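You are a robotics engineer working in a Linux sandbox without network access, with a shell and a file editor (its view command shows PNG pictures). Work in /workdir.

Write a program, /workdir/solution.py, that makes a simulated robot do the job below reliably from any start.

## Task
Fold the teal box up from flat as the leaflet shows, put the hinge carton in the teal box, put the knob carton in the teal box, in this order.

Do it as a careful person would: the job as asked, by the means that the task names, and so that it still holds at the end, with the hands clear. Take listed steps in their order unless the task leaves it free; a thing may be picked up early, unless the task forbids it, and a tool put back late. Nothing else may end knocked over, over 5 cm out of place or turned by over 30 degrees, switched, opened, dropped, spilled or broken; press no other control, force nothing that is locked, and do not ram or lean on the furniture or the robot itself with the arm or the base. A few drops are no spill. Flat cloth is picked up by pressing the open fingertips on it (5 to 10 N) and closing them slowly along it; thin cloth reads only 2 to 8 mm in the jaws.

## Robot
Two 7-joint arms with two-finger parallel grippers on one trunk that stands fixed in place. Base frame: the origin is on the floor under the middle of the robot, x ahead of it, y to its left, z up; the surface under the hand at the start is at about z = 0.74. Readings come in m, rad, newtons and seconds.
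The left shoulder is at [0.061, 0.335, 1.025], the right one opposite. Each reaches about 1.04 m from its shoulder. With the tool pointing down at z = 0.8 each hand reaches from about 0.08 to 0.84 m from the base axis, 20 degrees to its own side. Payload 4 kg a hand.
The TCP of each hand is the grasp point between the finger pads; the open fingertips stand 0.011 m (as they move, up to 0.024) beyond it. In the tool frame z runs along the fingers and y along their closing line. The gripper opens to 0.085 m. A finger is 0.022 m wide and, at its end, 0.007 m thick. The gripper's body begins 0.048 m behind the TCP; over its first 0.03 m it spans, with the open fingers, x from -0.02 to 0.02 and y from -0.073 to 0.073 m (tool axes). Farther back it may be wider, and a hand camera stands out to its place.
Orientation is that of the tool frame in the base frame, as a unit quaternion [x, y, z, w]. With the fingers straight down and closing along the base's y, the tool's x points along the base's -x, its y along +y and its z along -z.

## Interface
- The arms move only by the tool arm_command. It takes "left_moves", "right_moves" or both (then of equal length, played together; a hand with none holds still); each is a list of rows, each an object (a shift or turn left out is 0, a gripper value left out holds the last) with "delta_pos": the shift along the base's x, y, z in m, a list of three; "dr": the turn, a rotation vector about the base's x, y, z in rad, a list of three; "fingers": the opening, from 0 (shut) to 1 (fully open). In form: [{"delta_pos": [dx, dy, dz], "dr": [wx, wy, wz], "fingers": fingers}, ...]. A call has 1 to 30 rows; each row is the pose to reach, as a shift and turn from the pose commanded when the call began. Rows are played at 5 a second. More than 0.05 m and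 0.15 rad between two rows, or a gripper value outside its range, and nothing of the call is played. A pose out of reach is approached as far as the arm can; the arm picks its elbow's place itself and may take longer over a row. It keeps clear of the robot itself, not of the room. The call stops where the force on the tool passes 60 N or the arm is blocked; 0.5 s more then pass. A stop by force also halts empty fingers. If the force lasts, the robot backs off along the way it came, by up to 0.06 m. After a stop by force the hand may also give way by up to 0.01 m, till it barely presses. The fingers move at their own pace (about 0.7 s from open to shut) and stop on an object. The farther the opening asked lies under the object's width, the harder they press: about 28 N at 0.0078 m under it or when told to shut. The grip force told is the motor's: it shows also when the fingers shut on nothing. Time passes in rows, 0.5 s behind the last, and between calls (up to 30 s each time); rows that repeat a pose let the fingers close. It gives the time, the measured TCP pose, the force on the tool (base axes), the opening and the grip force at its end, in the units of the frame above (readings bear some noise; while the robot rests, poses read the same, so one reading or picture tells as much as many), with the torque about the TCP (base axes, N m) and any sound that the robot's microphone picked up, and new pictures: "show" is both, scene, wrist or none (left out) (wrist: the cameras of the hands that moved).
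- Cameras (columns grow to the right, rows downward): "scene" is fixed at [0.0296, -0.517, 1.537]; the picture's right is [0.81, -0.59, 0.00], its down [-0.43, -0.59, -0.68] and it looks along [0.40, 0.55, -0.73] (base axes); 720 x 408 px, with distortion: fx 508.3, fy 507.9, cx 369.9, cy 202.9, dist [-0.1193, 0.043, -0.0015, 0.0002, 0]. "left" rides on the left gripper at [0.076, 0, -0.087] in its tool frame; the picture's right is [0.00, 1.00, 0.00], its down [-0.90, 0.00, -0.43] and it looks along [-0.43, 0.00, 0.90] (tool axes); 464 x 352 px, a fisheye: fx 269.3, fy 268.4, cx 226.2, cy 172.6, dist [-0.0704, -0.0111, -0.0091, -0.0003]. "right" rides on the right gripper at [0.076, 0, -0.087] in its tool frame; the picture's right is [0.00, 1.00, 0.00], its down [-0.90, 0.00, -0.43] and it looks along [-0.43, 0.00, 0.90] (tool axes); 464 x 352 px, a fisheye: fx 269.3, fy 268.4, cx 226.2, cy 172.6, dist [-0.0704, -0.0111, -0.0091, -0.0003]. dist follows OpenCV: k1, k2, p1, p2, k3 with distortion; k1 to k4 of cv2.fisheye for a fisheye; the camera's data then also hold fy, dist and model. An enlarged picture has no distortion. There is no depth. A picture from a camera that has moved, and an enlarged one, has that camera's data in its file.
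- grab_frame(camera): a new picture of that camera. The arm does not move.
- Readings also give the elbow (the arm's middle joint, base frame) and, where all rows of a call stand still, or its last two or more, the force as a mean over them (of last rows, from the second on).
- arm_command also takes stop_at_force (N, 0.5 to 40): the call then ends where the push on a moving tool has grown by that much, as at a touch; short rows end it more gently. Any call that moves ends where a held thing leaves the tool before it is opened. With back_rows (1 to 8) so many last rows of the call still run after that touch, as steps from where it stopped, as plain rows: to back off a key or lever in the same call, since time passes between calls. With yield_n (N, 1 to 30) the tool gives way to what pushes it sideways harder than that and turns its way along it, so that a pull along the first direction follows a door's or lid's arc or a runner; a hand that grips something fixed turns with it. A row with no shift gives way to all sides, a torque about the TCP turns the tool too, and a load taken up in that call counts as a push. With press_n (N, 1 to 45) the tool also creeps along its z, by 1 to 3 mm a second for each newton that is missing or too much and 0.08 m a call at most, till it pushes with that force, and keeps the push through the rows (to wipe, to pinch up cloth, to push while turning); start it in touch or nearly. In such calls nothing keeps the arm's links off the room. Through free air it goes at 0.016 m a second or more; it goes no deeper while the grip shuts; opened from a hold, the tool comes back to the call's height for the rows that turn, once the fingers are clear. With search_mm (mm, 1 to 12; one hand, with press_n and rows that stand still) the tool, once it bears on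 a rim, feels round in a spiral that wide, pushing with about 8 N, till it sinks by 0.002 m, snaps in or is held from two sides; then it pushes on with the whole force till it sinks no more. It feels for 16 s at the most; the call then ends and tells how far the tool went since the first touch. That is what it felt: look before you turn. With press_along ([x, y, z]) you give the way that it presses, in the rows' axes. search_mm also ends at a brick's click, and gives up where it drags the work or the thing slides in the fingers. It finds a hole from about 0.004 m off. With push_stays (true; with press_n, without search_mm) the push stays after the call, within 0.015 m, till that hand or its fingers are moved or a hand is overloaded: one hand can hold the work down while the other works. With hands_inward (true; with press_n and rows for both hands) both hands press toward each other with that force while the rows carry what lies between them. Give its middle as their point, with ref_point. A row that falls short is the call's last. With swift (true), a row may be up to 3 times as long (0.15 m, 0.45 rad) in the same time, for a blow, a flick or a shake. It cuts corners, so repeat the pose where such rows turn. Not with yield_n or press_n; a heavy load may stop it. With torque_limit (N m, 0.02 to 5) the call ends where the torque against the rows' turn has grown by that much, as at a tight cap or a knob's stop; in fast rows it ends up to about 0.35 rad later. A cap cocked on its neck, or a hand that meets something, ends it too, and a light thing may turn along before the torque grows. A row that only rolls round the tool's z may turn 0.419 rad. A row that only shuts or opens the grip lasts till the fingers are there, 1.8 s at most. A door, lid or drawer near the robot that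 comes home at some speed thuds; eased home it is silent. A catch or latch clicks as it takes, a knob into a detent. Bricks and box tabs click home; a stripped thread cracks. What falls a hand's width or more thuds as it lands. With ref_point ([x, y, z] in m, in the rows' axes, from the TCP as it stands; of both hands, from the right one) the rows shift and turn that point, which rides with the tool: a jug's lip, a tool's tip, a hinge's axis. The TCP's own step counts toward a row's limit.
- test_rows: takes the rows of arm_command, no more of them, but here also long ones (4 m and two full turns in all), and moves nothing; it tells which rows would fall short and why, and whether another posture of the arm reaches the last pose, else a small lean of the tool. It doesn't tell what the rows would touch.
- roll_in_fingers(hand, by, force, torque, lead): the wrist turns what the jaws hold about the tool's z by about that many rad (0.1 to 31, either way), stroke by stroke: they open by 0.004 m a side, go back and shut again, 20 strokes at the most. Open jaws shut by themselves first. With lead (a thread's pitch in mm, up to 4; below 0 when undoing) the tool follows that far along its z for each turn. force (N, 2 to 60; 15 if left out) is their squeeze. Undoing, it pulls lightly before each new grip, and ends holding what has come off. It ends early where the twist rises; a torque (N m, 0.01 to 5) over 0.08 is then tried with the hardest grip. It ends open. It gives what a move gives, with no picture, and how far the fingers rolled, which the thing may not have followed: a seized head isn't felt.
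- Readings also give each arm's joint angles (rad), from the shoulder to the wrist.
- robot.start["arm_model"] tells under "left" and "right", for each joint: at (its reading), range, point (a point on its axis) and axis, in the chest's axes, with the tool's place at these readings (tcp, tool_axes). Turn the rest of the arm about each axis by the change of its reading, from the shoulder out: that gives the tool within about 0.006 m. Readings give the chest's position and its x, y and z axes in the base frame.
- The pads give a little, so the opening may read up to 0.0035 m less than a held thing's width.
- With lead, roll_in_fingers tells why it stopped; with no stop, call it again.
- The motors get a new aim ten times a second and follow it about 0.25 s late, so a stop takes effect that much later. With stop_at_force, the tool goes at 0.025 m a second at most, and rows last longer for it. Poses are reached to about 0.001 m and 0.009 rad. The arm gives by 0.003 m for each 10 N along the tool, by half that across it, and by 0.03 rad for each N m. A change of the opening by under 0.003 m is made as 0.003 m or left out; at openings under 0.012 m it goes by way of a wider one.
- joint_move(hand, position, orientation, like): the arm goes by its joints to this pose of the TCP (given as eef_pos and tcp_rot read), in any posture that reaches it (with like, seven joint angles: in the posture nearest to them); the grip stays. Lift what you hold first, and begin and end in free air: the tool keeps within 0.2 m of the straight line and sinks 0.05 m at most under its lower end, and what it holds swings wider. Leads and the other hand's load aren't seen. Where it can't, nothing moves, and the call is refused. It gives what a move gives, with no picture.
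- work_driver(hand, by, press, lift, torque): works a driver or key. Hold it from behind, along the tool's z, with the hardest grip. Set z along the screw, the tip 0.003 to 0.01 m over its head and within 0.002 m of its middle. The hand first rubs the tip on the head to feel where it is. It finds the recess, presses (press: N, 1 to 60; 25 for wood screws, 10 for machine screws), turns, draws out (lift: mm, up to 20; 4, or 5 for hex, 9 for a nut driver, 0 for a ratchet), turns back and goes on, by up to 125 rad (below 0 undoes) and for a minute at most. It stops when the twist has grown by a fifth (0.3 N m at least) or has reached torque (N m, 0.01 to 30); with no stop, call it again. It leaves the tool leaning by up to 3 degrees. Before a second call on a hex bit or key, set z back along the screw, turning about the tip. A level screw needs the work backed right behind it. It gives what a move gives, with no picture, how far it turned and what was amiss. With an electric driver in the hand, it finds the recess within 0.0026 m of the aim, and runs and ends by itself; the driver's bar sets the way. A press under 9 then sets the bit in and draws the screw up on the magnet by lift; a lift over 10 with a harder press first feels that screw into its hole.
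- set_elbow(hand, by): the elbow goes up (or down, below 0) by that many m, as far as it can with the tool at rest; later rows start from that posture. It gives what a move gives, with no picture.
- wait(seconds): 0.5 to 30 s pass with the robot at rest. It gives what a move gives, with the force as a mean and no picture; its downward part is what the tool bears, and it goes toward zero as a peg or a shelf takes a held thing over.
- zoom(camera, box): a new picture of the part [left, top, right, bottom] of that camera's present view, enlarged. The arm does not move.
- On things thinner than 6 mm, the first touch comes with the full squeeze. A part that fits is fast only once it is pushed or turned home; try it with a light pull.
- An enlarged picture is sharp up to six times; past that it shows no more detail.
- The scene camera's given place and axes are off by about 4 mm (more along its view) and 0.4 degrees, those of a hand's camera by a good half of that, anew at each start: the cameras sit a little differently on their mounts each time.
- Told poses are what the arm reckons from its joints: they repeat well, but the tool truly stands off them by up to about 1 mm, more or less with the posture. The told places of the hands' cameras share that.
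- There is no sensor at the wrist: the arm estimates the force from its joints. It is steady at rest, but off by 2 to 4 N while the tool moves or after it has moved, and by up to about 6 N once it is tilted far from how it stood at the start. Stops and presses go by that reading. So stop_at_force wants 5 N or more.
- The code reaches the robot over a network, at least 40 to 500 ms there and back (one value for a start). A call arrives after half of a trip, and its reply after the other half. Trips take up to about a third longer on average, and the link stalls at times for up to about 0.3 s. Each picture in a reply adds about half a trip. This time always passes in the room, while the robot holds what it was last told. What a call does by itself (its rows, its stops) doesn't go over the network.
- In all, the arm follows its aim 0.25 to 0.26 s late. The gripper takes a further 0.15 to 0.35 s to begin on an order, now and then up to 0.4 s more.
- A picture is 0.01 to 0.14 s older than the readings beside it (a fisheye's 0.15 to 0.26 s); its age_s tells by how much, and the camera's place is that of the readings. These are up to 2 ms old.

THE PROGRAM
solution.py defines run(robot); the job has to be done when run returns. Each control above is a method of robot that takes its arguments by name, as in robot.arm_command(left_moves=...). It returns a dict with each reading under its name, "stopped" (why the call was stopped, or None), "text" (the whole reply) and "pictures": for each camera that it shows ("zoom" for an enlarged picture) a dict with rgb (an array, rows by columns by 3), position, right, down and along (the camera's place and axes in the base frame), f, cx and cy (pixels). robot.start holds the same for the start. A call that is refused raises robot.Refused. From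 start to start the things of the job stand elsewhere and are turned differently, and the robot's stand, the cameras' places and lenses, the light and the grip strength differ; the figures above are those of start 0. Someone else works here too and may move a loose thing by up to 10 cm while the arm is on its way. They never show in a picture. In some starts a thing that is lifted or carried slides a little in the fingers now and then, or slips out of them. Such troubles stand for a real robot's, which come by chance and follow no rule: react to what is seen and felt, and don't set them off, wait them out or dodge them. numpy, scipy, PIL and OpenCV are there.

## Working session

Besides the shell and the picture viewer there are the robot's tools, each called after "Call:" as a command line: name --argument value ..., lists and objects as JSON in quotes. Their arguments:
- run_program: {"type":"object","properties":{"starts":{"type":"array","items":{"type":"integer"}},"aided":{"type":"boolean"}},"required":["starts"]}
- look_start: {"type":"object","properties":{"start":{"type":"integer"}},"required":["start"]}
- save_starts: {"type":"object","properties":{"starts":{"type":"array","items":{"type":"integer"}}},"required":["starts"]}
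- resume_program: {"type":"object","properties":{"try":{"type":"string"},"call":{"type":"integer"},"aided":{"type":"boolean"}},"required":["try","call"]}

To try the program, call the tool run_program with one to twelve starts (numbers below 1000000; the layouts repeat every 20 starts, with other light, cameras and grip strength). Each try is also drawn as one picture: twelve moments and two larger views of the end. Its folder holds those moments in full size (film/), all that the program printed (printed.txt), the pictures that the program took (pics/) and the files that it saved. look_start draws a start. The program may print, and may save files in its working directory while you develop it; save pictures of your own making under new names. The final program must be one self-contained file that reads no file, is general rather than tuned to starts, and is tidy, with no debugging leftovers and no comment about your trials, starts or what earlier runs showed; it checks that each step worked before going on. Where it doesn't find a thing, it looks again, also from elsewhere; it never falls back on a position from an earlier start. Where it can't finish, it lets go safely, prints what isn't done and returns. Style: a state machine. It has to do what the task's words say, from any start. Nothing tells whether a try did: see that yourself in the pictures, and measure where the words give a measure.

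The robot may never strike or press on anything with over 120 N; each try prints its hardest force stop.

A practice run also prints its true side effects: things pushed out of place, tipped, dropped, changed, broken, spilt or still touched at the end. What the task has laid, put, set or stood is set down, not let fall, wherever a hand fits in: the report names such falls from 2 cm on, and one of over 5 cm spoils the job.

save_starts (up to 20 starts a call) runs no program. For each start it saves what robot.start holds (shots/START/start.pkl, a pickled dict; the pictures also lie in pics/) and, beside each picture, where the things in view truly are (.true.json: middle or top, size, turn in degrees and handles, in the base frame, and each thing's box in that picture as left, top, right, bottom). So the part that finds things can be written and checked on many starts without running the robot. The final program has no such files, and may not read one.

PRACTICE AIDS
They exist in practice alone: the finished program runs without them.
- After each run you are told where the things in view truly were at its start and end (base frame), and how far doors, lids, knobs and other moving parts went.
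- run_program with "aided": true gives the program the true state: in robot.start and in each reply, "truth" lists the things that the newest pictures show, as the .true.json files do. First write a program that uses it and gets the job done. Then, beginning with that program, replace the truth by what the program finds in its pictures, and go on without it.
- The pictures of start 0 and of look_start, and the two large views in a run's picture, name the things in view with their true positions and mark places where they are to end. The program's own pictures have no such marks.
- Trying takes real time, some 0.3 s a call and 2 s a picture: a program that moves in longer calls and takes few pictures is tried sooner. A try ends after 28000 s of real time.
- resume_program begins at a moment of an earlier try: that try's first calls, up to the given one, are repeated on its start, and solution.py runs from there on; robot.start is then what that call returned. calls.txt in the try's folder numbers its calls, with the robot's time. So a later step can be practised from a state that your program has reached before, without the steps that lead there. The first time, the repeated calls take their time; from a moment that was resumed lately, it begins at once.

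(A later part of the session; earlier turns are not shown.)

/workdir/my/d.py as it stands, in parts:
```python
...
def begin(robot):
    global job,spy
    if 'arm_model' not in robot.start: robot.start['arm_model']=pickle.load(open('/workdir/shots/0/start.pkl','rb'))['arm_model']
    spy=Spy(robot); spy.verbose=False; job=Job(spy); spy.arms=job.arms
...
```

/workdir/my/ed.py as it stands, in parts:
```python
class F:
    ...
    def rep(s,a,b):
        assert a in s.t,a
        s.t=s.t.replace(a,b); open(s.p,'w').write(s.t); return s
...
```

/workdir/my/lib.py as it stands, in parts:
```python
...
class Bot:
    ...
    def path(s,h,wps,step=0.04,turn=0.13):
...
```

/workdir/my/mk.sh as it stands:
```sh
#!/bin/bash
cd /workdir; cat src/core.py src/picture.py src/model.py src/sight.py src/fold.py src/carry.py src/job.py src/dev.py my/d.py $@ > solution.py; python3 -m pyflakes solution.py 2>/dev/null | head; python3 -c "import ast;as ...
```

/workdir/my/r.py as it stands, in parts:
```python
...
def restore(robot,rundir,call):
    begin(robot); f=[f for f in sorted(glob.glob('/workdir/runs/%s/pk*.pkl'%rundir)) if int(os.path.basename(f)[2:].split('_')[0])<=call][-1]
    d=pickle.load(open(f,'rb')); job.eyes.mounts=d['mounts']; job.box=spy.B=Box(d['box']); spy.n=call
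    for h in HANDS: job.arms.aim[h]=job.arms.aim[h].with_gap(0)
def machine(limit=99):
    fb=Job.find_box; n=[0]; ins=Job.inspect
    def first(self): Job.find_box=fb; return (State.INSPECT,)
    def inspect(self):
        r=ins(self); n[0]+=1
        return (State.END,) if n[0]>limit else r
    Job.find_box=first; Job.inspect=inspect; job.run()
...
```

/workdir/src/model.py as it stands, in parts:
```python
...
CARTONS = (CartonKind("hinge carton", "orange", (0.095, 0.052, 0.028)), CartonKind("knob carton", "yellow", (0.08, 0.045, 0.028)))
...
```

```bash
cd /workdir && cat src/carry.py src/job.py
```

```text
GRIP_DEPTH = 0.021        # how far the fingertips reach down a carton's sides
SQUEEZE = 0.004           # how far under a carton's width the jaws are told to close
FINGER_BULK = 0.013       # how far a finger stands out behind its pad, level with a carton's top
LINK_BULK = 0.033         # and level with the box's rim
WORK_ZONES = ((0.285, 0.045), (0.17, 0.125), (0.07, 0.175))     # half length and width of where the fingers go in folding


def grasp_pose(carton, heading, gap, above=0.0):
    """The fingers across the carton's width, with the hand's camera as nearly toward `heading` as that allows."""
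    along = carton.axes[:, 0] * math.copysign(1, carton.axes[:, 0] @ heading)
    return tip_pose(carton.point(0, 0, carton.height - GRIP_DEPTH + above), tool_axes(-UP, along), gap)


def inward_heading(hand):
    return vec(0.5, -SIDE[hand] * 0.87, 0)


def holds(arms, hand, carton):
    return abs(arms.pose(hand).gap - carton.width) < 0.7 * SQUEEZE and arms.aim[hand].gap < carton.width


def finger_room(box, carton, others):
    """How far each finger can stand off the carton's side without meeting the box or another carton."""
    room = math.inf
    for points, bulk in [(box.rim(), LINK_BULK)] + [(other.outline(), FINGER_BULK) for other in others]:
        along, across = np.abs(carton.local(points)[:, :2]).T
        room = min(room, across[along < 0.018].min(initial=math.inf) - bulk - carton.width / 2)
    return room


def close_in(arms, eyes, box, hand, carton):
    """Brings the open hand over the carton look by look; returns the carton as last seen."""
    heading = inward_heading(hand)
    for above in (0.12, 0.075, 0.075, 0.075, 0.075):
        hover = grasp_pose(carton, heading, FULL_GAP, above + (0.04 if box.surrounds(carton) else 0.0))
        arms.move(**{hand: turned(arms, box, hand, hover.axes) + [hover]})
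        expected, carton = carton, find_carton(eyes.take(hand), carton.kind)
        if carton is None:
            raise Setback(f"the {expected.kind.name} is out of sight")
        heading = hover.axes[:, 0]
        if above < 0.1 and np.linalg.norm(carton.origin - expected.origin) < 0.01:
            break
    return carton


def grip(arms, hand, carton, room):
    """The hand that hovers over the carton goes down round it and closes."""
    hover = arms.aim[hand]
    grasp = grasp_pose(carton, hover.axes[:, 0], min(FULL_GAP, carton.width + 2 * np.clip(room - 0.002, 0.004, 0.012)))
    arms.move(**{hand: [replace(grasp, position=np.append(grasp.position[:2], hover.position[2]))] * 3})
    if arms.move(touch=8, **{hand: [grasp]}):
        raise Setback("a finger met something on its way down")
    arms.move(**{hand: [grasp_pose(carton, hover.axes[:, 0], carton.width - SQUEEZE)] * 5})
    if not holds(arms, hand, carton):
        release(arms, hand, carton)
        raise Setback(f"the fingers do not hold the {carton.kind.name}")


def carry(arms, box, hand, pose, height):
    """Takes the held carton to `height` above `pose`; away from the box it is turned while still low."""
    start, above = arms.aim[hand], pose.shifted(UP * height)
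    rise = max(0.0, above.position[2] - start.position[2])
    clear = np.linalg.norm(box.rim()[:, :2] - start.position[:2], axis=1).min(initial=math.inf) > 0.11
    arms.move(carrying=True, step=0.02, **{hand: [start.shifted(UP * min(rise, 0.03 if clear else rise))]})
    turn = turned(arms, box, hand, above.axes)
    arms.move(carrying=True, step=0.03, **{hand: turn + [replace(turn[-1], position=start.position + UP * rise), above]})


def set_down(arms, hand, carton, pose):
    """Lowers the held carton till two touches at one height show that it stands, at about `pose`, and lets go."""
    last = math.inf
    for _ in range(5):
        if not arms.move(touch=6, carrying=True, **{hand: [pose.shifted(-UP * 0.015)]}):
            break
        height = arms.pose(hand).position[2] - pose.position[2]
        if last - height < 0.002 and height < GRIP_DEPTH:
            return release(arms, hand, carton)
        last = height
    raise Setback(f"the {carton.kind.name} did not come to stand where it should")


def release(arms, hand, carton):
    opened = arms.aim[hand].with_gap(max(arms.pose(hand).gap, carton.width) + 0.007)
    arms.move(**{hand: [opened] * 4})
    arms.move(step=0.02, **{hand: [opened.shifted(UP * 0.09)]})


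def drag(arms, hand, carton, shift):
    """The hand that hovers over the carton shuts, stands on its top and slides it by `shift`."""
    hover = arms.aim[hand]
    top = tip_pose(carton.point(0, 0, 0.02) + unit(shift) * 0.006, hover.axes, 0.0)
    arms.move(**{hand: [replace(top, position=np.append(top.position[:2], hover.position[2] + 0.015))] * 5})
    if not arms.move(touch=6, **{hand: [top.shifted(-UP * 0.005)]}):
        raise Setback(f"the fingers missed the {carton.kind.name}")
    pressing = arms.aim[hand].shifted(-UP * 8 * GIVE)
    arms.move(step=0.005, **{hand: [pressing, pressing, pressing.shifted(shift + unit(shift) * 0.004)]})


def shifts():
    """For each way over the table, ever longer shifts along it."""
    return [[vec(cos(way), sin(way), 0) * length for length in np.arange(0.005, 0.3, 0.005)] for way in range(0, 360, 15)]


def way_out(box, carton):
    """The shortest slide that takes a carton from beside the box to where the fingers have room round it."""
    def distance(shift):
        return np.linalg.norm(box.local(carton.origin + shift)[:2])

    ways = (shift for way in shifts() for shift in way if distance(shift) > distance(0) + 0.8 * np.linalg.norm(shift))
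    return min((shift for shift in ways if finger_room(box, carton.shifted(shift), ()) > 0.025), key=np.linalg.norm)


def hinders(box, carton, margin=0.0):
    """Whether the carton lies where the fingers have to go in folding."""
    outline = np.abs(box.local(carton.outline())[:, :2])
    return any((outline < np.add(zone, margin)).all(axis=1).any() for zone in WORK_ZONES)


def way_aside(box, carton):
    """A short shift that takes the carton out of the fingers' way, and not toward the table's edges."""
    def cost(shift):
        spot = carton.origin + shift
        return np.linalg.norm(shift) + 0.7 * np.linalg.norm(spot - box.origin) + 0.5 * abs(spot[0] - box.origin[0])

    return next(shift for shift in sorted(itertools.chain(*shifts()), key=cost) if not hinders(box, carton.shifted(shift), 0.015))


def berth(box, hand, carton, packed):
    """Where the carton is to stand across the box: in the half that those already `packed` leave free."""
    half = -np.sign(box.local(packed[0].origin)[0]) if packed else SIDE[hand]
    return box.point(half * (0.06 - carton.width / 2), 0, CARD)


def berth_pose(box, hand, carton, packed):
    return tip_pose(berth(box, hand, carton, packed) + UP * (carton.height - GRIP_DEPTH), hand_axes(box, hand), carton.width - SQUEEZE)


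class State(enum.Enum):
    FIND_BOX = "find the teal box"
    CALIBRATE = "calibrate the hand cameras"
    INSPECT = "inspect the box"
    MAKE_ROOM = "move a carton out of the way"
    LIFT_WALL = "lift a long wall"
    RAISE_WALL = "raise a long wall"
    FOLD_EAR = "fold an ear in"
    LIFT_END = "lift an end wall"
    ROLL_END = "roll an end wall and latch it"
    FETCH = "pick a carton up"
    NUDGE = "slide a carton to where it can be gripped"
    PACK = "put the carton in the box"
    RECOVER = "back off"
    GIVE_UP = "let go"
    END = "end"


MOST_TRIES = collections.defaultdict(lambda: 5, {State.FIND_BOX: 8, State.INSPECT: 150, State.MAKE_ROOM: 10, State.FETCH: 15,
                                                 State.NUDGE: 10, State.PACK: 30, State.RECOVER: 40})
LOOKOUTS = ((0.45, 0.2), (0.3, 0.42), (0.55, 0.42))


class Job:
    """The state machine. Each state is the method of its name, which returns the next state with its arguments."""

    def __init__(self, robot):
        self.arms = Arms(robot)
        self.eyes = Eyes(self.arms)
        self.troubles = (Setback, robot.Refused)
        self.box = None
        self.load = None          # the hand that holds a carton, and that carton as it was picked up
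        self.inside = {}          # the cartons last seen in the box, by kind
        self.placed = set()       # the kinds that were set down there, and did not just fall in
        self.tries = collections.Counter()

    def run(self):
        step = (State.FIND_BOX,)
        while step[0] is not State.END:
            self.tries[step] += 1
            state, *arguments = step if self.tries[step] <= MOST_TRIES[step[0]] else (State.GIVE_UP, step[0])
            try:
                step = getattr(self, state.name.lower())(*arguments)
            except self.troubles as trouble:
                print(f"Could not {state.value}: {trouble}")
                step = (State.END if state is State.GIVE_UP else State.RECOVER,)

    def survey(self):
        """Pictures from all cameras: first from where the hands are, then from other places high over the table."""
        yield self.eyes.take("scene", *HANDS)
        for x, y in LOOKOUTS:
            self.arms.move(**{hand: [tip_pose(vec(x, SIDE[hand] * y, TABLE + 0.3), tool_axes(-UP, AHEAD), 0.0)] for hand in HANDS})
            yield self.eyes.take("scene", *HANDS)

    def find_box(self):
        for hand in HANDS:
            if self.arms.aim[hand].axes[:, 0] @ AHEAD < 0:
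                self.arms.swing_to(hand, replace(self.arms.aim[hand], axes=tool_axes(-UP, AHEAD)))
        for pictures in self.survey():
            box = search_box(pictures, self.box.values[3:] if self.box else FLAT)
            if box:
                self.box = box
                park(self.arms, box)
                return (State.INSPECT,)
        raise Setback("it shows in no picture")

    def calibrate(self):
        first = self.eyes.take(*HANDS)
        self.arms.move(**{hand: [replace(self.arms.aim[hand], axes=hand_axes(self.box, hand, swing=30))] for hand in HANDS})
        pictures = dict(zip(HANDS, zip(first, self.eyes.take(*HANDS))))
        park(self.arms, self.box)
        mounts = fit_mounts(pictures, self.box)
        if max(np.abs(mount[:3]).max() for mount in mounts.values()) > 0.012:
            raise Setback("the two looks at the blank disagree")
        self.eyes.mounts = mounts
        return (State.INSPECT,)

    def inspect(self):
        pictures = self.eyes.take(*HANDS)
        views = [box_view(picture, self.box) for picture in pictures]
        box = fit_box(views, self.box)
        if misfit(views, box) > (0.03 if self.eyes.mounts else 0.08):
            return (State.FIND_BOX,)
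        self.box = box
        if max(np.linalg.norm(park_pose(box, hand).position - self.arms.aim[hand].position) for hand in HANDS) > 0.03:
            park(self.arms, box)
            return (State.INSPECT,)
        if not self.eyes.mounts:
            return (State.CALIBRATE,)
        cartons = [carton for carton in (find_carton(pictures, kind) for kind in CARTONS) if carton]
        self.inside = {carton.kind: carton for carton in cartons if box.surrounds(carton)}
        fold = self.next_fold()
        if fold:
            return next(((State.MAKE_ROOM, carton.kind) for carton in cartons if hinders(box, carton)), fold)
        for kind in CARTONS:
            if kind not in self.inside or kind not in self.placed:
                return State.FETCH, kind
        print("The box is folded and both cartons are in it.")
        return (State.END,)

    def next_fold(self):
        """The first step of the leaflet that the box still lacks, or None."""
        box = self.box
        for side in (-1, 1):
            if box.wall(side) < WALL_RAISED and max(box.ear(hand, side) for hand in HANDS) < EAR_FOLDED:
                return State.LIFT_WALL if box.wall(side) < WALL_LIFTED else State.RAISE_WALL, side
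        farther = "left" if box.axes[0, 0] > 0 else "right"
        for hand, side in ((OTHER[farther], -1), (farther, -1), (farther, 1), (OTHER[farther], 1)):
            if box.ear(hand, side) < EAR_CLEAR and box.end(hand)[0] < 30:
                return State.FOLD_EAR, hand, side
        for hand in HANDS:
            if not box.latched(hand):
                return State.LIFT_END if box.end(hand).sum() < END_LIFTED else State.ROLL_END, hand
        return None

    def lift_wall(self, side):
        lift_wall(self.arms, self.eyes, self.box, side)
        return (State.INSPECT,)

    def raise_wall(self, side):
        raise_wall(self.arms, self.eyes, self.box, side)
        return (State.INSPECT,)

    def fold_ear(self, hand, side):
        fold_ear(self.arms, self.eyes, self.box, hand, side)
        return (State.INSPECT,)

    def lift_end(self, hand):
        lift_end(self.arms, self.eyes, self.box, hand)
        return (State.INSPECT,)

    def roll_end(self, hand):
        roll_end(self.arms, self.eyes, self.box, hand)
        return (State.INSPECT,)

    def others(self, kind):
        return [carton for carton in self.inside.values() if carton.kind != kind]

    def take_up(self, kind):
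        """Finds the carton and grips it with the hand on its side; where that has no room, returns the step that makes some."""
        carton = next(filter(None, (find_carton(pictures, kind) for pictures in self.survey())), None)
        if carton is None:
            raise Setback(f"the {kind.name} shows in no picture")
        park(self.arms, self.box)
        hand = "left" if self.box.local(carton.origin)[0] > 0 else "right"
        self.placed.discard(kind)
        self.hover = hand, close_in(self.arms, self.eyes, self.box, hand, carton)
        hand, carton = self.hover
        room = finger_room(self.box, carton, self.others(kind))
        print('  room %.1f level %s' % (room * 1000, carton.level))
        if room < 0.002 or not carton.level:
            return State.NUDGE, kind
        grip(self.arms, hand, carton, room)
        self.load = hand, carton
        return None

    def nudge(self, kind):
        hand, carton = self.hover
        if self.box.surrounds(carton):
            shift = (berth(self.box, hand, carton, self.others(kind)) - carton.origin) * (1, 1, 0)
        else:
            shift = way_out(self.box, carton)
        drag(self.arms, hand, carton, shift)
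        park(self.arms, self.box)
        return (State.INSPECT,)

    def put_down(self, pose):
        hand, carton = self.load
        set_down(self.arms, hand, carton, pose)
        self.load = None
        park(self.arms, self.box)

    def make_room(self, kind):
        detour = self.take_up(kind)
        if detour:
            return detour
        hand, carton = self.load
        aside = self.arms.aim[hand].shifted(way_aside(self.box, carton))
        carry(self.arms, self.box, hand, aside, 0.025)
        self.put_down(aside)
        return (State.INSPECT,)

    def fetch(self, kind):
        return self.take_up(kind) or (State.PACK,)

    def pack(self):
        hand, carton = self.load
        for _ in range(3):
            pose = berth_pose(self.box, hand, carton, self.others(carton.kind))
            carry(self.arms, self.box, hand, pose, WALL + 0.025)
            found = self.eyes.locate(self.box, OTHER[hand])
            if found.offset(self.box) < 0.006:
                self.put_down(pose)
                self.placed.add(carton.kind)
                return (State.INSPECT,)
            self.box = found
        raise Setback("the box keeps moving")

    def recover(self):
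        if self.load and holds(self.arms, *self.load):
            if self.next_fold() is None:
                return (State.PACK,)
            self.put_back()
        self.load = None
        if self.box is None:
            return (State.FIND_BOX,)
        for hand in HANDS:
            if 0.002 < self.arms.pose(hand).gap < 0.03:
                self.arms.move(**{hand: [self.arms.pose(hand).with_gap(0.04)] * 4})
        park(self.arms, self.box)
        return (State.INSPECT,)

    def put_back(self):
        """Sets the held carton down where it was picked up."""
        hand, carton = self.load
        pose = grasp_pose(carton, inward_heading(hand), carton.width - SQUEEZE)
        carry(self.arms, self.box, hand, pose, WALL + 0.025)
        self.put_down(pose)

    def give_up(self, failed):
        left = ["fold the teal box"] if self.box is None or self.next_fold() else []
        left += [f"put the {kind.name} in the box" for kind in CARTONS if kind not in self.inside]
        print(f"Gave up trying to {failed.value}. Not done: {', '.join(left) or 'a last check'}.")
        if self.load and holds(self.arms, *self.load):
            self.put_back()
        self.recover()
        return (State.END,)


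def run(robot):
    Job(robot).run()
```

```bash
cd /workdir && cat src/dev.py my/d.py my/r.py my/g.py; cat my/sm.sh my/lg.sh
```

```text
# ---------------- dev only
import pickle,os
np.set_printoptions(precision=1,suppress=True,linewidth=160)
_log=open('log.txt','w')
def print(*a): _log.write(' '.join(str(x) for x in a)+'\n'); _log.flush()
def hand_boxes(o):
    tip=finger_reach(o); h=o/2; B=[]
    for s in (1,-1):
        B+=[(-.011,.011,s*h,s*(h+.0075),tip-.038,tip),(-.011,.011,s*h,s*(h+.016),tip-.045,tip-.008),
            (-.014,.014,s*h,s*(h+.030),tip-.056,tip-.038),(-.014,.014,s*h,s*(.055+h*.45),tip-.068,tip-.05)]
    B+=[(-.02,.02,-.063-h*.24,.063+h*.24,-.095,-.045),(-.038,.038,-.045,.045,-.14,-.068),(-.046,.046,-.046,.046,-.33,-.13),
        (.03,.108,-.017,.017,-.122,-.08),(.04,.083,-.046,.046,-.175,-.135),(-.062,-.03,-.02,.02,-.13,-.085)]
    B=np.array(B).reshape(-1,3,2); return B.min(2),B.max(2)
_G=np.array([(a,b,c) for a in (0,.5,1) for b in (0,.25,.5,.75,1) for c in (0,.25,.5,.75,1)])
def hand_pts(P):
    lo,hi=hand_boxes(P.gap); return (lo[:,None]+(hi-lo)[:,None]*_G[None]).reshape(-1,3)@P.axes.T+P.position
def hand_dist(P,pts):
    lo,hi=hand_boxes(P.gap); q=(pts-P.position)@P.axes
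    d=np.maximum(lo[None]-q[:,None],q[:,None]-hi[None]); return (np.linalg.norm(np.maximum(d,0),axis=2)+np.minimum(d.max(2),0)).min()
def clear(A,B): return min(hand_dist(A,hand_pts(B)),hand_dist(B,hand_pts(A)))
class Spy:
    def __init__(s,robot):
        s.r=robot; s.start=robot.start; s.Refused=robot.Refused; s.n=0; s.truth={}; s.take(robot.start); s.B=None; s.arms=None; s.verbose=True; s.fine=False; s.J=open('joints.txt','w'); s.cam=robot.start.get('pictures',{}).get('scene')
    def take(s,r):
        t=r.get('truth')
        if t:
            for x in t: s.truth[x['name']]=x
    def __getattr__(s,name):
        def f(**kw):
            r=getattr(s.r,name)(**kw); s.n+=1; s.take(r)
            if name=='joint_move' and s.verbose: print('#%d JM'%s.n,kw['hand'],np.degrees(s.arms.readings[kw['hand']+'_joint angles']).round(),'->',np.degrees(r[kw['hand']+'_joint angles']).round(),r['stopped'] or '')
            return r
        return f
    def arm_command(s,**kw):
        a=s.arms; n=len(kw.get('left_moves') or kw.get('right_moves')); c=9; P={}
        for i in sorted(set(list(range(0,n,2))+[n-1])):
            for h in HANDS:
                m=kw.get(h+'_moves'); A=a.aim[h]
                P[h]=A if m is None else Pose(A.position+m[i]['delta_pos'],Rotation.from_rotvec(m[i]['dr']).as_matrix()@A.axes,m[i]['fingers']*.085)
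            c=min(c,clear(*[P[h].shifted(a.lag(h)) for h in HANDS]))
        if c<0.002: print('CLEARANCE',c); raise RuntimeError('clearance')
        r=s.r.arm_command(**kw); s.n+=1; s.take(r)
        ex=[l[:110] for l in r['text'].split('\n') if not l.startswith(('left_','right_','chest','t:','left joints','right joints')) and l.strip()]
        if s.verbose or ex or c<.012:
            Rm=s.B.axes if s.B else np.eye(3); o=s.B.origin if s.B else 0; out=[]
            for h in HANDS:
                p=Pose(np.array(r[h+'_eef_pos']),Rotation.from_quat(r[h+'_tcp_rot']).as_matrix(),max(0,r[h+'_opening'])); F=np.array(r[h+'_contact_force'])@Rm; e=(p.position-P[h].position)@Rm*1000
                if h+'_moves' in kw or np.linalg.norm(F)>6:
                    out.append('%s:%d,%d,%.1f e%d,%d,%d F%d,%d,%d'%(h[0],*np.round((p.tip()-o)@Rm*1000,1),*np.round(e),*np.round(F))+(' o%.1f'%(p.gap*1000) if p.gap>.002 else ''))
            s.J.write('#%d '%s.n+' | '.join(' '.join('%d'%x for x in np.degrees(r[h+'_joint angles']))+' E%d,%d,%d'%tuple(np.array(r[h+'_elbow'])*100) for h in HANDS)+'\n'); s.J.flush()
            print('#%d'%s.n,*out,'c%d'%(c*1000) if c<.04 else '',*ex)
        return r
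    def now(s):
        flip=sin(s.truth['teal box']['yaw'])<0
        m={'back':'NF'[flip],'front':'FN'[flip],'right':'LR'[flip],'left':'RL'[flip]}
        return {''.join(m.get(w,w[0]) for w in n.split()[2:]):t['now'] for n,t in s.truth.items() if 'now' in t}
    def angles(s,tag=''):
        if 'teal box' not in s.truth: return
        b=s.truth['teal box']; T=s.box(); d=''
        if s.B: d='d%d,%d,%.1f'%(*(s.B.local(T.origin)*1000).round()[:2],math.degrees(math.asin(T.axes[:,0]@s.B.axes[:,1])))
        print('  >',tag,d,'tilt%s'%b.get('tilt') if b.get('tilt') else '',*[k+('=%.1f' if s.fine else '=%.0f')%a for k,a in sorted(s.now().items()) if abs(a)>0.5])
    def ang(s,tag=''):
        s.grab_frame(camera='scene'); s.angles(tag)
    def box(s):
        t=s.truth['teal box']; return Frame([t['centre'][0],t['centre'][1],.74],t['yaw']%180)
    def snap(s,name,at=None,size=0.22,cam='scene'):
        if cam!='scene': r=s.grab_frame(camera=cam); p=r['pictures'][cam]
        else:
            if s.cam is None: s.cam=s.grab_frame(camera='scene')['pictures']['scene']
            c=s.cam; at=s.B.point(0,0,.06) if at is None else at
            d=np.asarray(at)-c['position']; z=d@c['along']; u=c['cx']+c['f']*(d@c['right'])/z; v=c['cy']+c['f']*(d@c['down'])/z; w=c['f']*size/z
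            hh,ww=c['rgb'].shape[:2]
            r=s.zoom(camera=cam,box=[int(max(0,u-w)),int(max(0,v-w*hh/ww)),int(min(ww,u+w)),int(min(hh,v+w*hh/ww))]); p=r['pictures']['zoom']
        cv2.imwrite(f's{s.n:03d}_{name}.png',p['rgb'][:,:,::-1]); s.angles(name)
def setup(robot):
    global spy
    if 'arm_model' not in robot.start: robot.start['arm_model']=pickle.load(open('/workdir/shots/0/start.pkl','rb'))['arm_model']
    spy=Spy(robot); arms=Arms(spy); spy.arms=arms
    if 'teal box' not in spy.truth: spy.grab_frame(camera='scene')
    if 'teal box' in spy.truth: spy.B=spy.box()
    return arms

def tlook(arms,tag):
    D={}
    for c in ('scene','left','right'): D[c]=spy.grab_frame(camera=c)['pictures'][c]
    pickle.dump(dict(pics=D,truth=dict(spy.truth),now=spy.now(),tag=tag,poses={h:vars(arms.pose(h)) for h in HANDS}),open('look%03d_%s.pkl'%(spy.n,tag),'wb'))
    spy.angles('LOOK '+tag+' #%d'%spy.n); spy.B=spy.box(); return spy.B

# ---- dev driver
import time,traceback
KEYS='Fw Nw LFe LNe RFe RNe Low Lwt Liw Row Rwt Riw'.split()
def tvals():
    if 'teal box' not in spy.truth: return None
    b=spy.truth['teal box']; a=[spy.now().get(k,0) for k in KEYS]; return vec(*b['centre'][:2],b['yaw']%180,*a[:7],a[7]+a[8],a[9],a[10]+a[11])
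def dump(tag,pics,**kw): pickle.dump(dict(pics=[(p.data,[vars(h) for h in p.hands]) for p in pics],mounts=job.eyes.mounts,box=job.box.values if job.box else None,truth=dict(spy.truth),tv=tvals(),**kw),open('pk%03d_%s.pkl'%(spy.n,tag),'wb'))
def wrap(name):
    f=getattr(Job,name)
    def g(self,*a):
        if name!='inspect': print('#%d %s'%(spy.n,name.upper()),*[getattr(x,'name',x) for x in a])
        r=f(self,*a); spy.B=self.box
        if name=='inspect':
            tv=tvals(); v=self.box.values
            print('  see#%d m%.3f'%(spy.n,LM[0]),(v[:3]*(1000,1000,1)).round(1) if tv is None else (v-tv)[:3]*(1000,1000,1),' '.join('%d'%round(a)+('/%d'%round(b) if tv is not None and abs(a-b)>5 else '') for a,b in zip(v[3:],(v if tv is None else tv)[3:])),*['%s%s'%(k.name[0],(self.box.local(c.origin)*1000).round()) for k,c in self.inside.items()])
        if name=='calibrate': print('  mounts',*[(m*(1000,1000,1000,57,57,57)) for m in self.eyes.mounts.values()])
        return r
    setattr(Job,name,g)
for st in State:
    if st is not State.END: wrap(st.name.lower())
LM=[0]
_fb=fit_box
def fit_box(views,box):
    b=_fb(views,box); LM[0]=misfit(views,b); return b
_tk=Eyes.take
def take(self,*c):
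    p=_tk(self,*c); dump('_'.join(x[0] for x in c),p,cams=c); return p
Eyes.take=take
_lo=Eyes.locate
def locate(self,box,camera):
    b=_lo(self,box,camera)
    if b.offset(box)>.003: print('  locate#%d off %.1f'%(spy.n,b.offset(box)*1000))
    return b
Eyes.locate=locate
_fc=find_carton
def find_carton(pics,kind):
    c=_fc(pics,kind)
    if len(pics)!=2:
        t=spy.truth.get(kind.name)
        print('  carton#%d'%spy.n,kind.name[0],len(pics),None if c is None else ((c.values-((*t['centre'][:2],t['foot_top_z'][0],t['yaw']+90) if t else 0))*(1000,1000,1000,1)+(0,0,0,90))%(1e9,1e9,1e9,180)-(0,0,0,90) if 0 else None if c is None else np.append((c.values[:3]-((*t['centre'][:2],t['foot_top_z'][0]) if t else 0))*1000,(c.values[3]-(t['yaw'] if t else 90))%180-90),'' if c is None or c.size==kind.size else c.size)
    return c
def begin(robot):
    global job,spy
    if 'arm_model' not in robot.start: robot.start['arm_model']=pickle.load(open('/workdir/shots/0/start.pkl','rb'))['arm_model']
    spy=Spy(robot); spy.verbose=False; job=Job(spy); spy.arms=job.arms
def run(robot):
    begin(robot)
    try: job.run()
    except Exception as e: print('EXC',repr(e),[(f.name,f.lineno) for f in traceback.extract_tb(e.__traceback__)][1:])
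import glob
def restore(robot,rundir,call):
    begin(robot); f=[f for f in sorted(glob.glob('/workdir/runs/%s/pk*.pkl'%rundir)) if int(os.path.basename(f)[2:].split('_')[0])<=call][-1]
    d=pickle.load(open(f,'rb')); job.eyes.mounts=d['mounts']; job.box=spy.B=Box(d['box']); spy.n=call
    for h in HANDS: job.arms.aim[h]=job.arms.aim[h].with_gap(0)
def machine(limit=99):
    fb=Job.find_box; n=[0]; ins=Job.inspect
    def first(self): Job.find_box=fb; return (State.INSPECT,)
    def inspect(self):
        r=ins(self); n[0]+=1
        return (State.END,) if n[0]>limit else r
    Job.find_box=first; Job.inspect=inspect; job.run()
def run(robot):
    try: go(robot)
    except Exception as e: print('EXC',repr(e),[(f.name,f.lineno) for f in traceback.extract_tb(e.__traceback__)][1:])
def go(robot):
    restore(robot,'064_start105',281); spy.verbose=True
    job.inspect(); spy.ang('before'); seat(job.arms,job.box,'left'); park(job.arms,job.box); spy.ang('after')
#!/bin/bash
# summary of last n runs
/workdir/my/lg.sh ${1:-1} 'Could|Gave|EXC|MAKE|CLEAR|pinch|press|locate|carton#|reach|blocked|thud|passed|folded|FIND|see#' | python3 -c "
import sys,re
for l in sys.stdin:
    l=l.rstrip()
    if l.startswith('=='): print('\n'+l[17:],end=' '); continue
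    if 'see#' in l:
        m=float(re.search(r' m(\S+)',l).group(1)); v=[abs(float(x)) for x in re.search(r'\[(.*?)\]',l).group(1).split()]
        bad=[x for x in re.findall(r'(-?\d+)/(-?\d+)',l) if abs(int(x[0])-int(x[1]))>9 and x[1]!='90' and x[1]!='0']
        if m>.012 or (max(v[:2])>3.5 and max(v)<50 and 'see#1'+l.split('#')[1][1:2]+' ' not in l) or bad: print('\n',l,end=' ')
        continue
    if 'carton#' in l:
        v=re.search(r'\[(.*?)\]',l)
        if v is None or '(' in l or max(abs(float(x)) for x in v.group(1).split())>(4 if ' 1 [' in l else 12): print('\n',l,end=' ')
        continue
    if 'pinch' in l: print('p'+l[6:],end=' '); continue
    if '> press' in l: print('g'+l.split()[3][-1],'F'+l.split()[6],end=' '); continue
    if 'locate' in l:
        if float(l.split()[-1])>5: print(l.strip(),end=' ')
        continue
    if 'folded' in l: print('DONE',end=' '); continue
    if l.startswith('#0 FIND'): continue
    print('\n',l[:200],end=' ')
print()
"
#!/bin/bash
# lg.sh [n last runs] [grep pattern]
for d in $(ls -d /workdir/runs/* | tail -${1:-1}); do echo "== $d"; grep -E "${2:-.}" $d/log.txt | cut -c1-220; done
```

```bash
cd /workdir && ls runs | tail -12 && tail -32 runs/064_start108/log.txt | cut -c1-200 && echo && tail -40 runs/064_start106/log.txt | cut -c1-200
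```

```text
060_start17
061_start1
061_start18
061_start4
064_start102
064_start103
064_start105
064_start106
064_start107
064_start108
065_start106
066_start105
  carton#421 k 1 [-1.4  0.4  0.4 -0.6] 
#423 r:-148,15,60.0 e0,0,47 F-1,2,2 o69.2  stopped in row 1 (right hand): the force on the tool changed by as much as was asked; the commanded pose now l
Could not pick a carton up: a finger met something on its way down
#423 RECOVER
  see#430 m0.000 [-2.3  0.6  0.1] 88 91 87 93 86 84/90 92 178 91 178 h[41.  2.  4.]
#430 FETCH knob carton
  carton#434 k 3 [-1.6  1.8  0.1 -0.1] 
  carton#441 k 1 [-1.6  0.7  0.1 -0.4] 
  carton#444 k 1 [-1.4  0.1  0.3 -0.4] 
#446 r:-152,14,60.2 e0,0,47 F-1,1,2 o68.8  stopped in row 1 (right hand): the force on the tool changed by as much as was asked; the commanded pose now l
Could not pick a carton up: a finger met something on its way down
#446 RECOVER
  see#453 m0.000 [-2.4  0.3  0.1] 88 92 85 93 88 85 92 177 92 177 h[41.  2.  4.]
#453 FETCH knob carton
  carton#457 k 3 [-0.9  1.4  0.1 -0.1] 
  carton#464 k 1 [-1.6  0.8  0.2 -0.4] 
  carton#467 k 1 [-1.3  0.1  0.3 -0.4] 
#469 r:-152,15,60.2 e0,0,47 F0,1,2 o69.2  stopped in row 1 (right hand): the force on the tool changed by as much as was asked; the commanded pose now l
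Could not pick a carton up: a finger met something on its way down
#469 RECOVER
  see#476 m0.000 [-2.   0.8  0.1] 89 91 86 93 86 84/90 93 178 91 177 h[41.  2.  4.]
#476 FETCH knob carton
  carton#480 k 3 [-0.9  1.5  0.1 -0.6] 
  carton#487 k 1 [-1.3  0.5  0.1 -0.2] 
  carton#490 k 1 [-1.2  0.7  0.4 -0.5] 
#492 r:-152,15,60.7 e0,0,47 F1,0,1 o69.2  stopped in row 1 (right hand): the force on the tool changed by as much as was asked; the commanded pose now l
Could not pick a carton up: a finger met something on its way down
#492 RECOVER
  see#499 m0.000 [-2.3  1.   0. ] 88 92 85 93 86 84/90 91 178 91 178 h[41.  2.  4.]
#499 GIVE_UP FETCH
Gave up trying to pick a carton up. Not done: put the knob carton in the box.
#499 RECOVER

#338 l:39,0,16.4 e-1,0,15 F1,-1,-1 o51.7  stopped in row 3 (left hand): the force on the tool changed by as much as was asked; the commanded pose now li
#339 l:39,0,15.9 e0,0,14 F0,-1,-2 o51.7  stopped in row 1 (left hand): the force on the tool changed by as much as was asked; the commanded pose now li
  see#348 m0.000 [-0.8 -0.3 -0.2] 89 91 87 93 97/90 94 91 178 90 177 h[39.  5.  3.]
#348 FETCH knob carton
  carton#352 k 3 [ 14.4 -11.8  -0.   -4.2] 
  carton#360 k 1 [ 0.3 -1.   0.2  0.2] 
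  carton#363 k 1 [ 0.5 -1.2  0.3  0.3] 
#366 PACK
#367 r:-315,-322,87.0 e0,1,-17 F0,1,1 o40.7  stopped in row 5 (right hand): the held thing left the tool; the commanded pose is now the measured one
Could not put the carton in the box: stopped in row 5 (right hand): the held thing left the tool; the commanded pose is now the measured one
#367 RECOVER
  see#374 m0.000 [-1.3  0.3 -0.3] 88 91 87 93 97/90 94 90 177 90 177 h[39.  5.  4.]
#374 FETCH knob carton
  carton#378 k 3 [ 14.4 -12.1  -0.   -5. ] 
  carton#386 k 1 [ 0.6 -1.8  0.2  0. ] 
  carton#389 k 1 [ 1.2 -1.6 -0.  -0.2] 
  carton#392 k 1 [ 0.7 -1.4  0.2 -0.1] 
#395 PACK
#397 r:-351,-336,105.2 e0,0,1 F-1,1,2 o40.3  heard: thud stopped in row 24 (right hand): the held thing left the tool; the commanded pose is now the measured one
Could not put the carton in the box: stopped in row 24 (right hand): the held thing left the tool; the commanded pose is now the measured one
#397 RECOVER
  see#404 m0.000 [-1.2  0.2 -0.3] 88 91 87 93 98/90 94 90 177 90 177 h[39.  5.  4.]
#404 FETCH knob carton
  carton#408 k 3 [13.6 -8.9 -0.  -5.9] 
  carton#416 k 1 [ 0.7 -1.3  0.2  0.5] 
  carton#419 k 1 [ 1.3 -1.2  0.2  0.6] 
#422 PACK
#425 r:-167,-139,104.1 e-127,-140,0 F0,1,1 o40.3  stopped in row 13 (right hand): the held thing left the tool; the commanded pose is now the measured one
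Could not put the carton in the box: stopped in row 13 (right hand): the held thing left the tool; the commanded pose is now the measured one
#425 RECOVER
  see#432 m0.000 [-1.3 -0.  -0.2] 88 91 85 93 86 94 91 178 90 177 h[39.  5.  3.]
#432 FETCH knob carton
  carton#436 k 3 [ 4.3 10.1 10.3 -2. ] 
  carton#443 k 1 [-0.2 -1.1  0.1 -0.3] 
  carton#446 k 1 [-0.8 -1.3  0.3 -0.1] 
#449 PACK
#454 r:-39,1,27.2 e0,1,26 F0,1,1 o44.5  stopped in row 3 (right hand): the force on the tool changed by as much as was asked; the commanded pose now l
#455 r:-40,1,27.1 e0,1,26 F-1,1,2 o44.5  stopped in row 1 (right hand): the force on the tool changed by as much as was asked; the commanded pose now l
The box is folded and both cartons are in it.
  see#464 m0.000 [-1.4  0.2 -0.4] 88 91 86 93 86 95 90 177 90 177 h[39.  5.  4.] k[-38.  -1.   7.]
```

```bash
cd /workdir && cat my/ed.py && cp -r src my/src_ctx7a && python3 - <<'E'
import sys; sys.path.insert(0,'my')
from ed import F
j=F('job')
j.rep('''        self.load = None          # the hand that holds a carton, and that carton as it was picked up
''','''        self.hover = None         # the hand that stands over a carton, and that carton
        self.load = None          # the hand that holds a carton, and that carton as it was picked up
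''')
E
grep -n hover src/job.py; grep -E "see#|FETCH|PACK" runs/064_start108/log.txt | tail -22 | cut -c1-150
```

```text
class F:
    def __init__(s,n): s.p='/workdir/'+(n if '/' in n else 'src/%s.py'%n); s.t=open(s.p).read()
    def rep(s,a,b):
        assert a in s.t,a
        s.t=s.t.replace(a,b); open(s.p,'w').write(s.t); return s
    def cut(s,a,b,new):
        i=s.t.index(a); j=s.t.index(b,i) if b else len(s.t); s.t=s.t[:i]+new+s.t[j:]; open(s.p,'w').write(s.t); return s
34:        self.hover = None         # the hand that stands over a carton, and that carton
150:        self.hover = hand, close_in(self.arms, self.eyes, self.box, hand, carton)
151:        hand, carton = self.hover
161:        hand, carton = self.hover
  see#179 m0.000 [-0.2  0.2  0.2] 75 77 91 91 91 -11 3 -5/0 2 -3
  see#199 m0.000 [0.8 0.2 0.2] 75 75 92 92 91 94 3 -6/0 3 -4
  see#223 m0.000 [0.  0.8 0.2] 75 75 92 92 91 94 1 29 1 0
  see#260 m0.001 [-1.1 -0.1  0.2] 88 90 95/90 92 90 93 90 177 2 -1
  see#290 m0.001 [-0.4 -0.2 -0.1] 88 89 94 92 91 94 90 177 2 -2
  see#313 m0.001 [ 0.2  0.1 -0.1] 89 89 92 92 90 93 91 177 1 28
  see#346 m0.000 [-2.5  0.5  0.3] 87 92 87 92 88 93 91 177 91 177
#346 FETCH hinge carton
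#363 PACK
  see#378 m0.000 [-1.8  1.   0.3] 88 91 87 92 86 93 92 178 90 177 h[41.  2.  4.]
#378 FETCH knob carton
#396 PACK
  see#407 m0.000 [-2.1  0.2  0.2] 88 91 86 93 86 83/90 91 178 92 177 h[42.  2.  4.]
#407 FETCH knob carton
  see#430 m0.000 [-2.3  0.6  0.1] 88 91 87 93 86 84/90 92 178 91 178 h[41.  2.  4.]
#430 FETCH knob carton
  see#453 m0.000 [-2.4  0.3  0.1] 88 92 85 93 88 85 92 177 92 177 h[41.  2.  4.]
#453 FETCH knob carton
  see#476 m0.000 [-2.   0.8  0.1] 89 91 86 93 86 84/90 93 178 91 177 h[41.  2.  4.]
#476 FETCH knob carton
  see#499 m0.000 [-2.3  1.   0. ] 88 92 85 93 86 84/90 91 178 91 178 h[41.  2.  4.]
#499 GIVE_UP FETCH
```

```bash
cd /workdir && python3 - <<'E'
import sys; sys.path.insert(0,'my')
from ed import F
F('my/d.py').rep("def restore(robot,rundir,call):\n    begin(robot);","def restore(robot,rundir,call,placed=''):\n    begin(robot); job.placed={k for k in CARTONS if k.name[0] in placed};")
E
cat > my/g.py <<'E'
def go(robot):
    restore(robot,'064_start108',407,'h'); spy.verbose=True
    machine(4)
E
my/mk.sh my/r.py my/g.py
```

```text
Traceback (most recent call last):
  File "<stdin>", line 3, in <module>
  File "/workdir/my/ed.py", line 4, in rep
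    assert a in s.t,a
           ^^^^^^^^
AssertionError: def restore(robot,rundir,call):
    begin(robot);
```

Call:
resume_program --try "064_start108" --call 407 --aided true

```text
start 108: the program ran to its end; ended at 806 s after 0 calls; force stops 0; side effects: none; picture: runs/067_start108/film.png
truly, at the start (base frame, m): teal box middle [0.563, -0.08, 0.741], turned 83.0 degrees; hinge carton middle [0.414, 0.262, 0.754], turned -96.0 degrees; teal box inside top [0.559, -0.08, 0.743], turned 83.0 degrees; knob carton middle [0.457, -0.374, 0.754], turned 63.0 degrees; teal box left inner wall middle [0.537, -0.288, 0.741], turned to 0.0 degrees (shut 90.0, open 0.0); teal box left wall top middle [0.541, -0.254, 0.741], turned to 0.0 degrees (shut 90.0, open 0.0); teal box left outer wall middle [0.546, -0.219, 0.741], turned to 0.0 degrees (shut 90.0, open 0.0); teal box left front ear middle [0.642, -0.226, 0.741], turned to 0.0 degrees (shut 90.0, open 0.0); teal box left back ear middle [0.45, -0.202, 0.741], turned to 0.0 degrees (shut 90.0, open 0.0); teal box right back ear middle [0.484, 0.066, 0.741], turned to 0.0 degrees (shut 90.0, open 0.0); teal box front wall middle [0.66, -0.092, 0.741], turned to 0.0 degrees (shut 90.0, open 0.0); teal box back wall middle [0.466, -0.068, 0.741], turned to 0.0 degrees (shut 90.0, open 0.0); teal box right outer wall middle [0.58, 0.059, 0.741], turned to 0.0 degrees (shut 90.0, open 0.0); teal box right wall top middle [0.585, 0.093, 0.741], turned to 0.0 degrees (shut 90.0, open 0.0); teal box right inner wall middle [0.589, 0.127, 0.741], turned to 0.0 degrees (shut 90.0, open 0.0); leaflet middle [0.839, -0.132, 0.873], turned -93.0 degrees
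truly, at the end (base frame, m): teal box middle [0.553, -0.08, 0.741], turned 80.0 degrees; hinge carton middle [0.557, -0.04, 0.757], turned -99.0 degrees; teal box inside top [0.549, -0.08, 0.743], turned 80.0 degrees; knob carton middle [0.512, -0.224, 0.754], turned -99.0 degrees; teal box left wall top middle [0.535, -0.184, 0.804], turned to 90.7 degrees (shut 90.0, open 0.0); teal box right wall top middle [0.57, 0.024, 0.805], turned to 88.2 degrees (shut 90.0, open 0.0); teal box left outer wall middle [0.535, -0.187, 0.773], turned to 89.6 degrees (shut 90.0, open 0.0); teal box right outer wall middle [0.571, 0.027, 0.773], turned to 89.6 degrees (shut 90.0, open 0.0); teal box left inner wall middle [0.536, -0.18, 0.773], turned to 88.6 degrees (shut 90.0, open 0.0); teal box right inner wall middle [0.57, 0.02, 0.774], turned to 91.2 degrees (shut 90.0, open 0.0); teal box left back ear middle [0.499, -0.178, 0.772], turned to 89.6 degrees (shut 90.0, open 0.0); teal box left front ear middle [0.572, -0.19, 0.772], turned to 89.6 degrees (shut 90.0, open 0.0); teal box right back ear middle [0.534, 0.03, 0.772], turned to 89.6 degrees (shut 90.0, open 0.0); teal box right front ear middle [0.607, 0.017, 0.772], turned to 89.6 degrees (shut 90.0, open 0.0); teal box back wall middle [0.487, -0.069, 0.773], turned to 89.4 degrees (shut 90.0, open 0.0); teal box front wall middle [0.619, -0.091, 0.773], turned to 89.3 degrees (shut 90.0, open 0.0)
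truly, parts that move: teal box left inner wall turns from 90 (shut) to 0 (open) degrees: 0 at the start, 0 to 130.1 on the way, 88.6 at the end; teal box left wall top turns from 90 (shut) to 0 (open) degrees: 0 at the start, 0 to 91.9 on the way, 90.7 at the end; teal box left outer wall turns from 90 (shut) to 0 (open) degrees: 0 at the start, 0 to 90.5 on the way, 89.6 at the end; teal box left front ear turns from 90 (shut) to 0 (open) degrees: 0 at the start, -15.7 to 154.6 on the way, 89.6 at the end; teal box left back ear turns from 90 (shut) to 0 (open) degrees: 0 at the start, -20.3 to 158.6 on the way, 89.6 at the end; teal box right back ear turns from 90 (shut) to 0 (open) degrees: 0 at the start, -20.3 to 153.5 on the way, 89.6 at the end; teal box front wall turns from 90 (shut) to 0 (open) degrees: 0 at the start, 0 to 142.1 on the way, 89.3 at the end; teal box back wall turns from 90 (shut) to 0 (open) degrees: 0 at the start, 0 to 143.7 on the way, 89.4 at the end
```

```bash
cd /workdir && cat runs/067_start108/log.txt; grep -n -A4 "def restore" my/d.py my/r.py; cat my/r.py; grep -n "hover" src/job.py
```

```text
EXC TypeError('restore() takes 3 positional arguments but 4 were given') [('go', 1550)]
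my/r.py:2:def restore(robot,rundir,call):
my/r.py-3-    begin(robot); f=[f for f in sorted(glob.glob('/workdir/runs/%s/pk*.pkl'%rundir)) if int(os.path.basename(f)[2:].split('_')[0])<=call][-1]
my/r.py-4-    d=pickle.load(open(f,'rb')); job.eyes.mounts=d['mounts']; job.box=spy.B=Box(d['box']); spy.n=call
my/r.py-5-    for h in HANDS: job.arms.aim[h]=job.arms.aim[h].with_gap(0)
my/r.py-6-def machine(limit=99):
import glob
def restore(robot,rundir,call):
    begin(robot); f=[f for f in sorted(glob.glob('/workdir/runs/%s/pk*.pkl'%rundir)) if int(os.path.basename(f)[2:].split('_')[0])<=call][-1]
    d=pickle.load(open(f,'rb')); job.eyes.mounts=d['mounts']; job.box=spy.B=Box(d['box']); spy.n=call
    for h in HANDS: job.arms.aim[h]=job.arms.aim[h].with_gap(0)
def machine(limit=99):
    fb=Job.find_box; n=[0]; ins=Job.inspect
    def first(self): Job.find_box=fb; return (State.INSPECT,)
    def inspect(self):
        r=ins(self); n[0]+=1
        return (State.END,) if n[0]>limit else r
    Job.find_box=first; Job.inspect=inspect; job.run()
def run(robot):
    try: go(robot)
    except Exception as e: print('EXC',repr(e),[(f.name,f.lineno) for f in traceback.extract_tb(e.__traceback__)][1:])
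34:        self.hover = None         # the hand that stands over a carton, and that carton
150:        self.hover = hand, close_in(self.arms, self.eyes, self.box, hand, carton)
151:        hand, carton = self.hover
161:        hand, carton = self.hover
```

```bash
cd /workdir && python3 - <<'E'
import sys; sys.path.insert(0,'my')
from ed import F
F('my/r.py').rep("def restore(robot,rundir,call):\n    begin(robot);","def restore(robot,rundir,call,placed=''):\n    begin(robot); job.placed={k for k in CARTONS if k.name[0] in placed};")
E
my/mk.sh my/r.py my/g.py; grep -n "def restore" solution.py
```

```text
1535:def restore(robot,rundir,call,placed=''):
```

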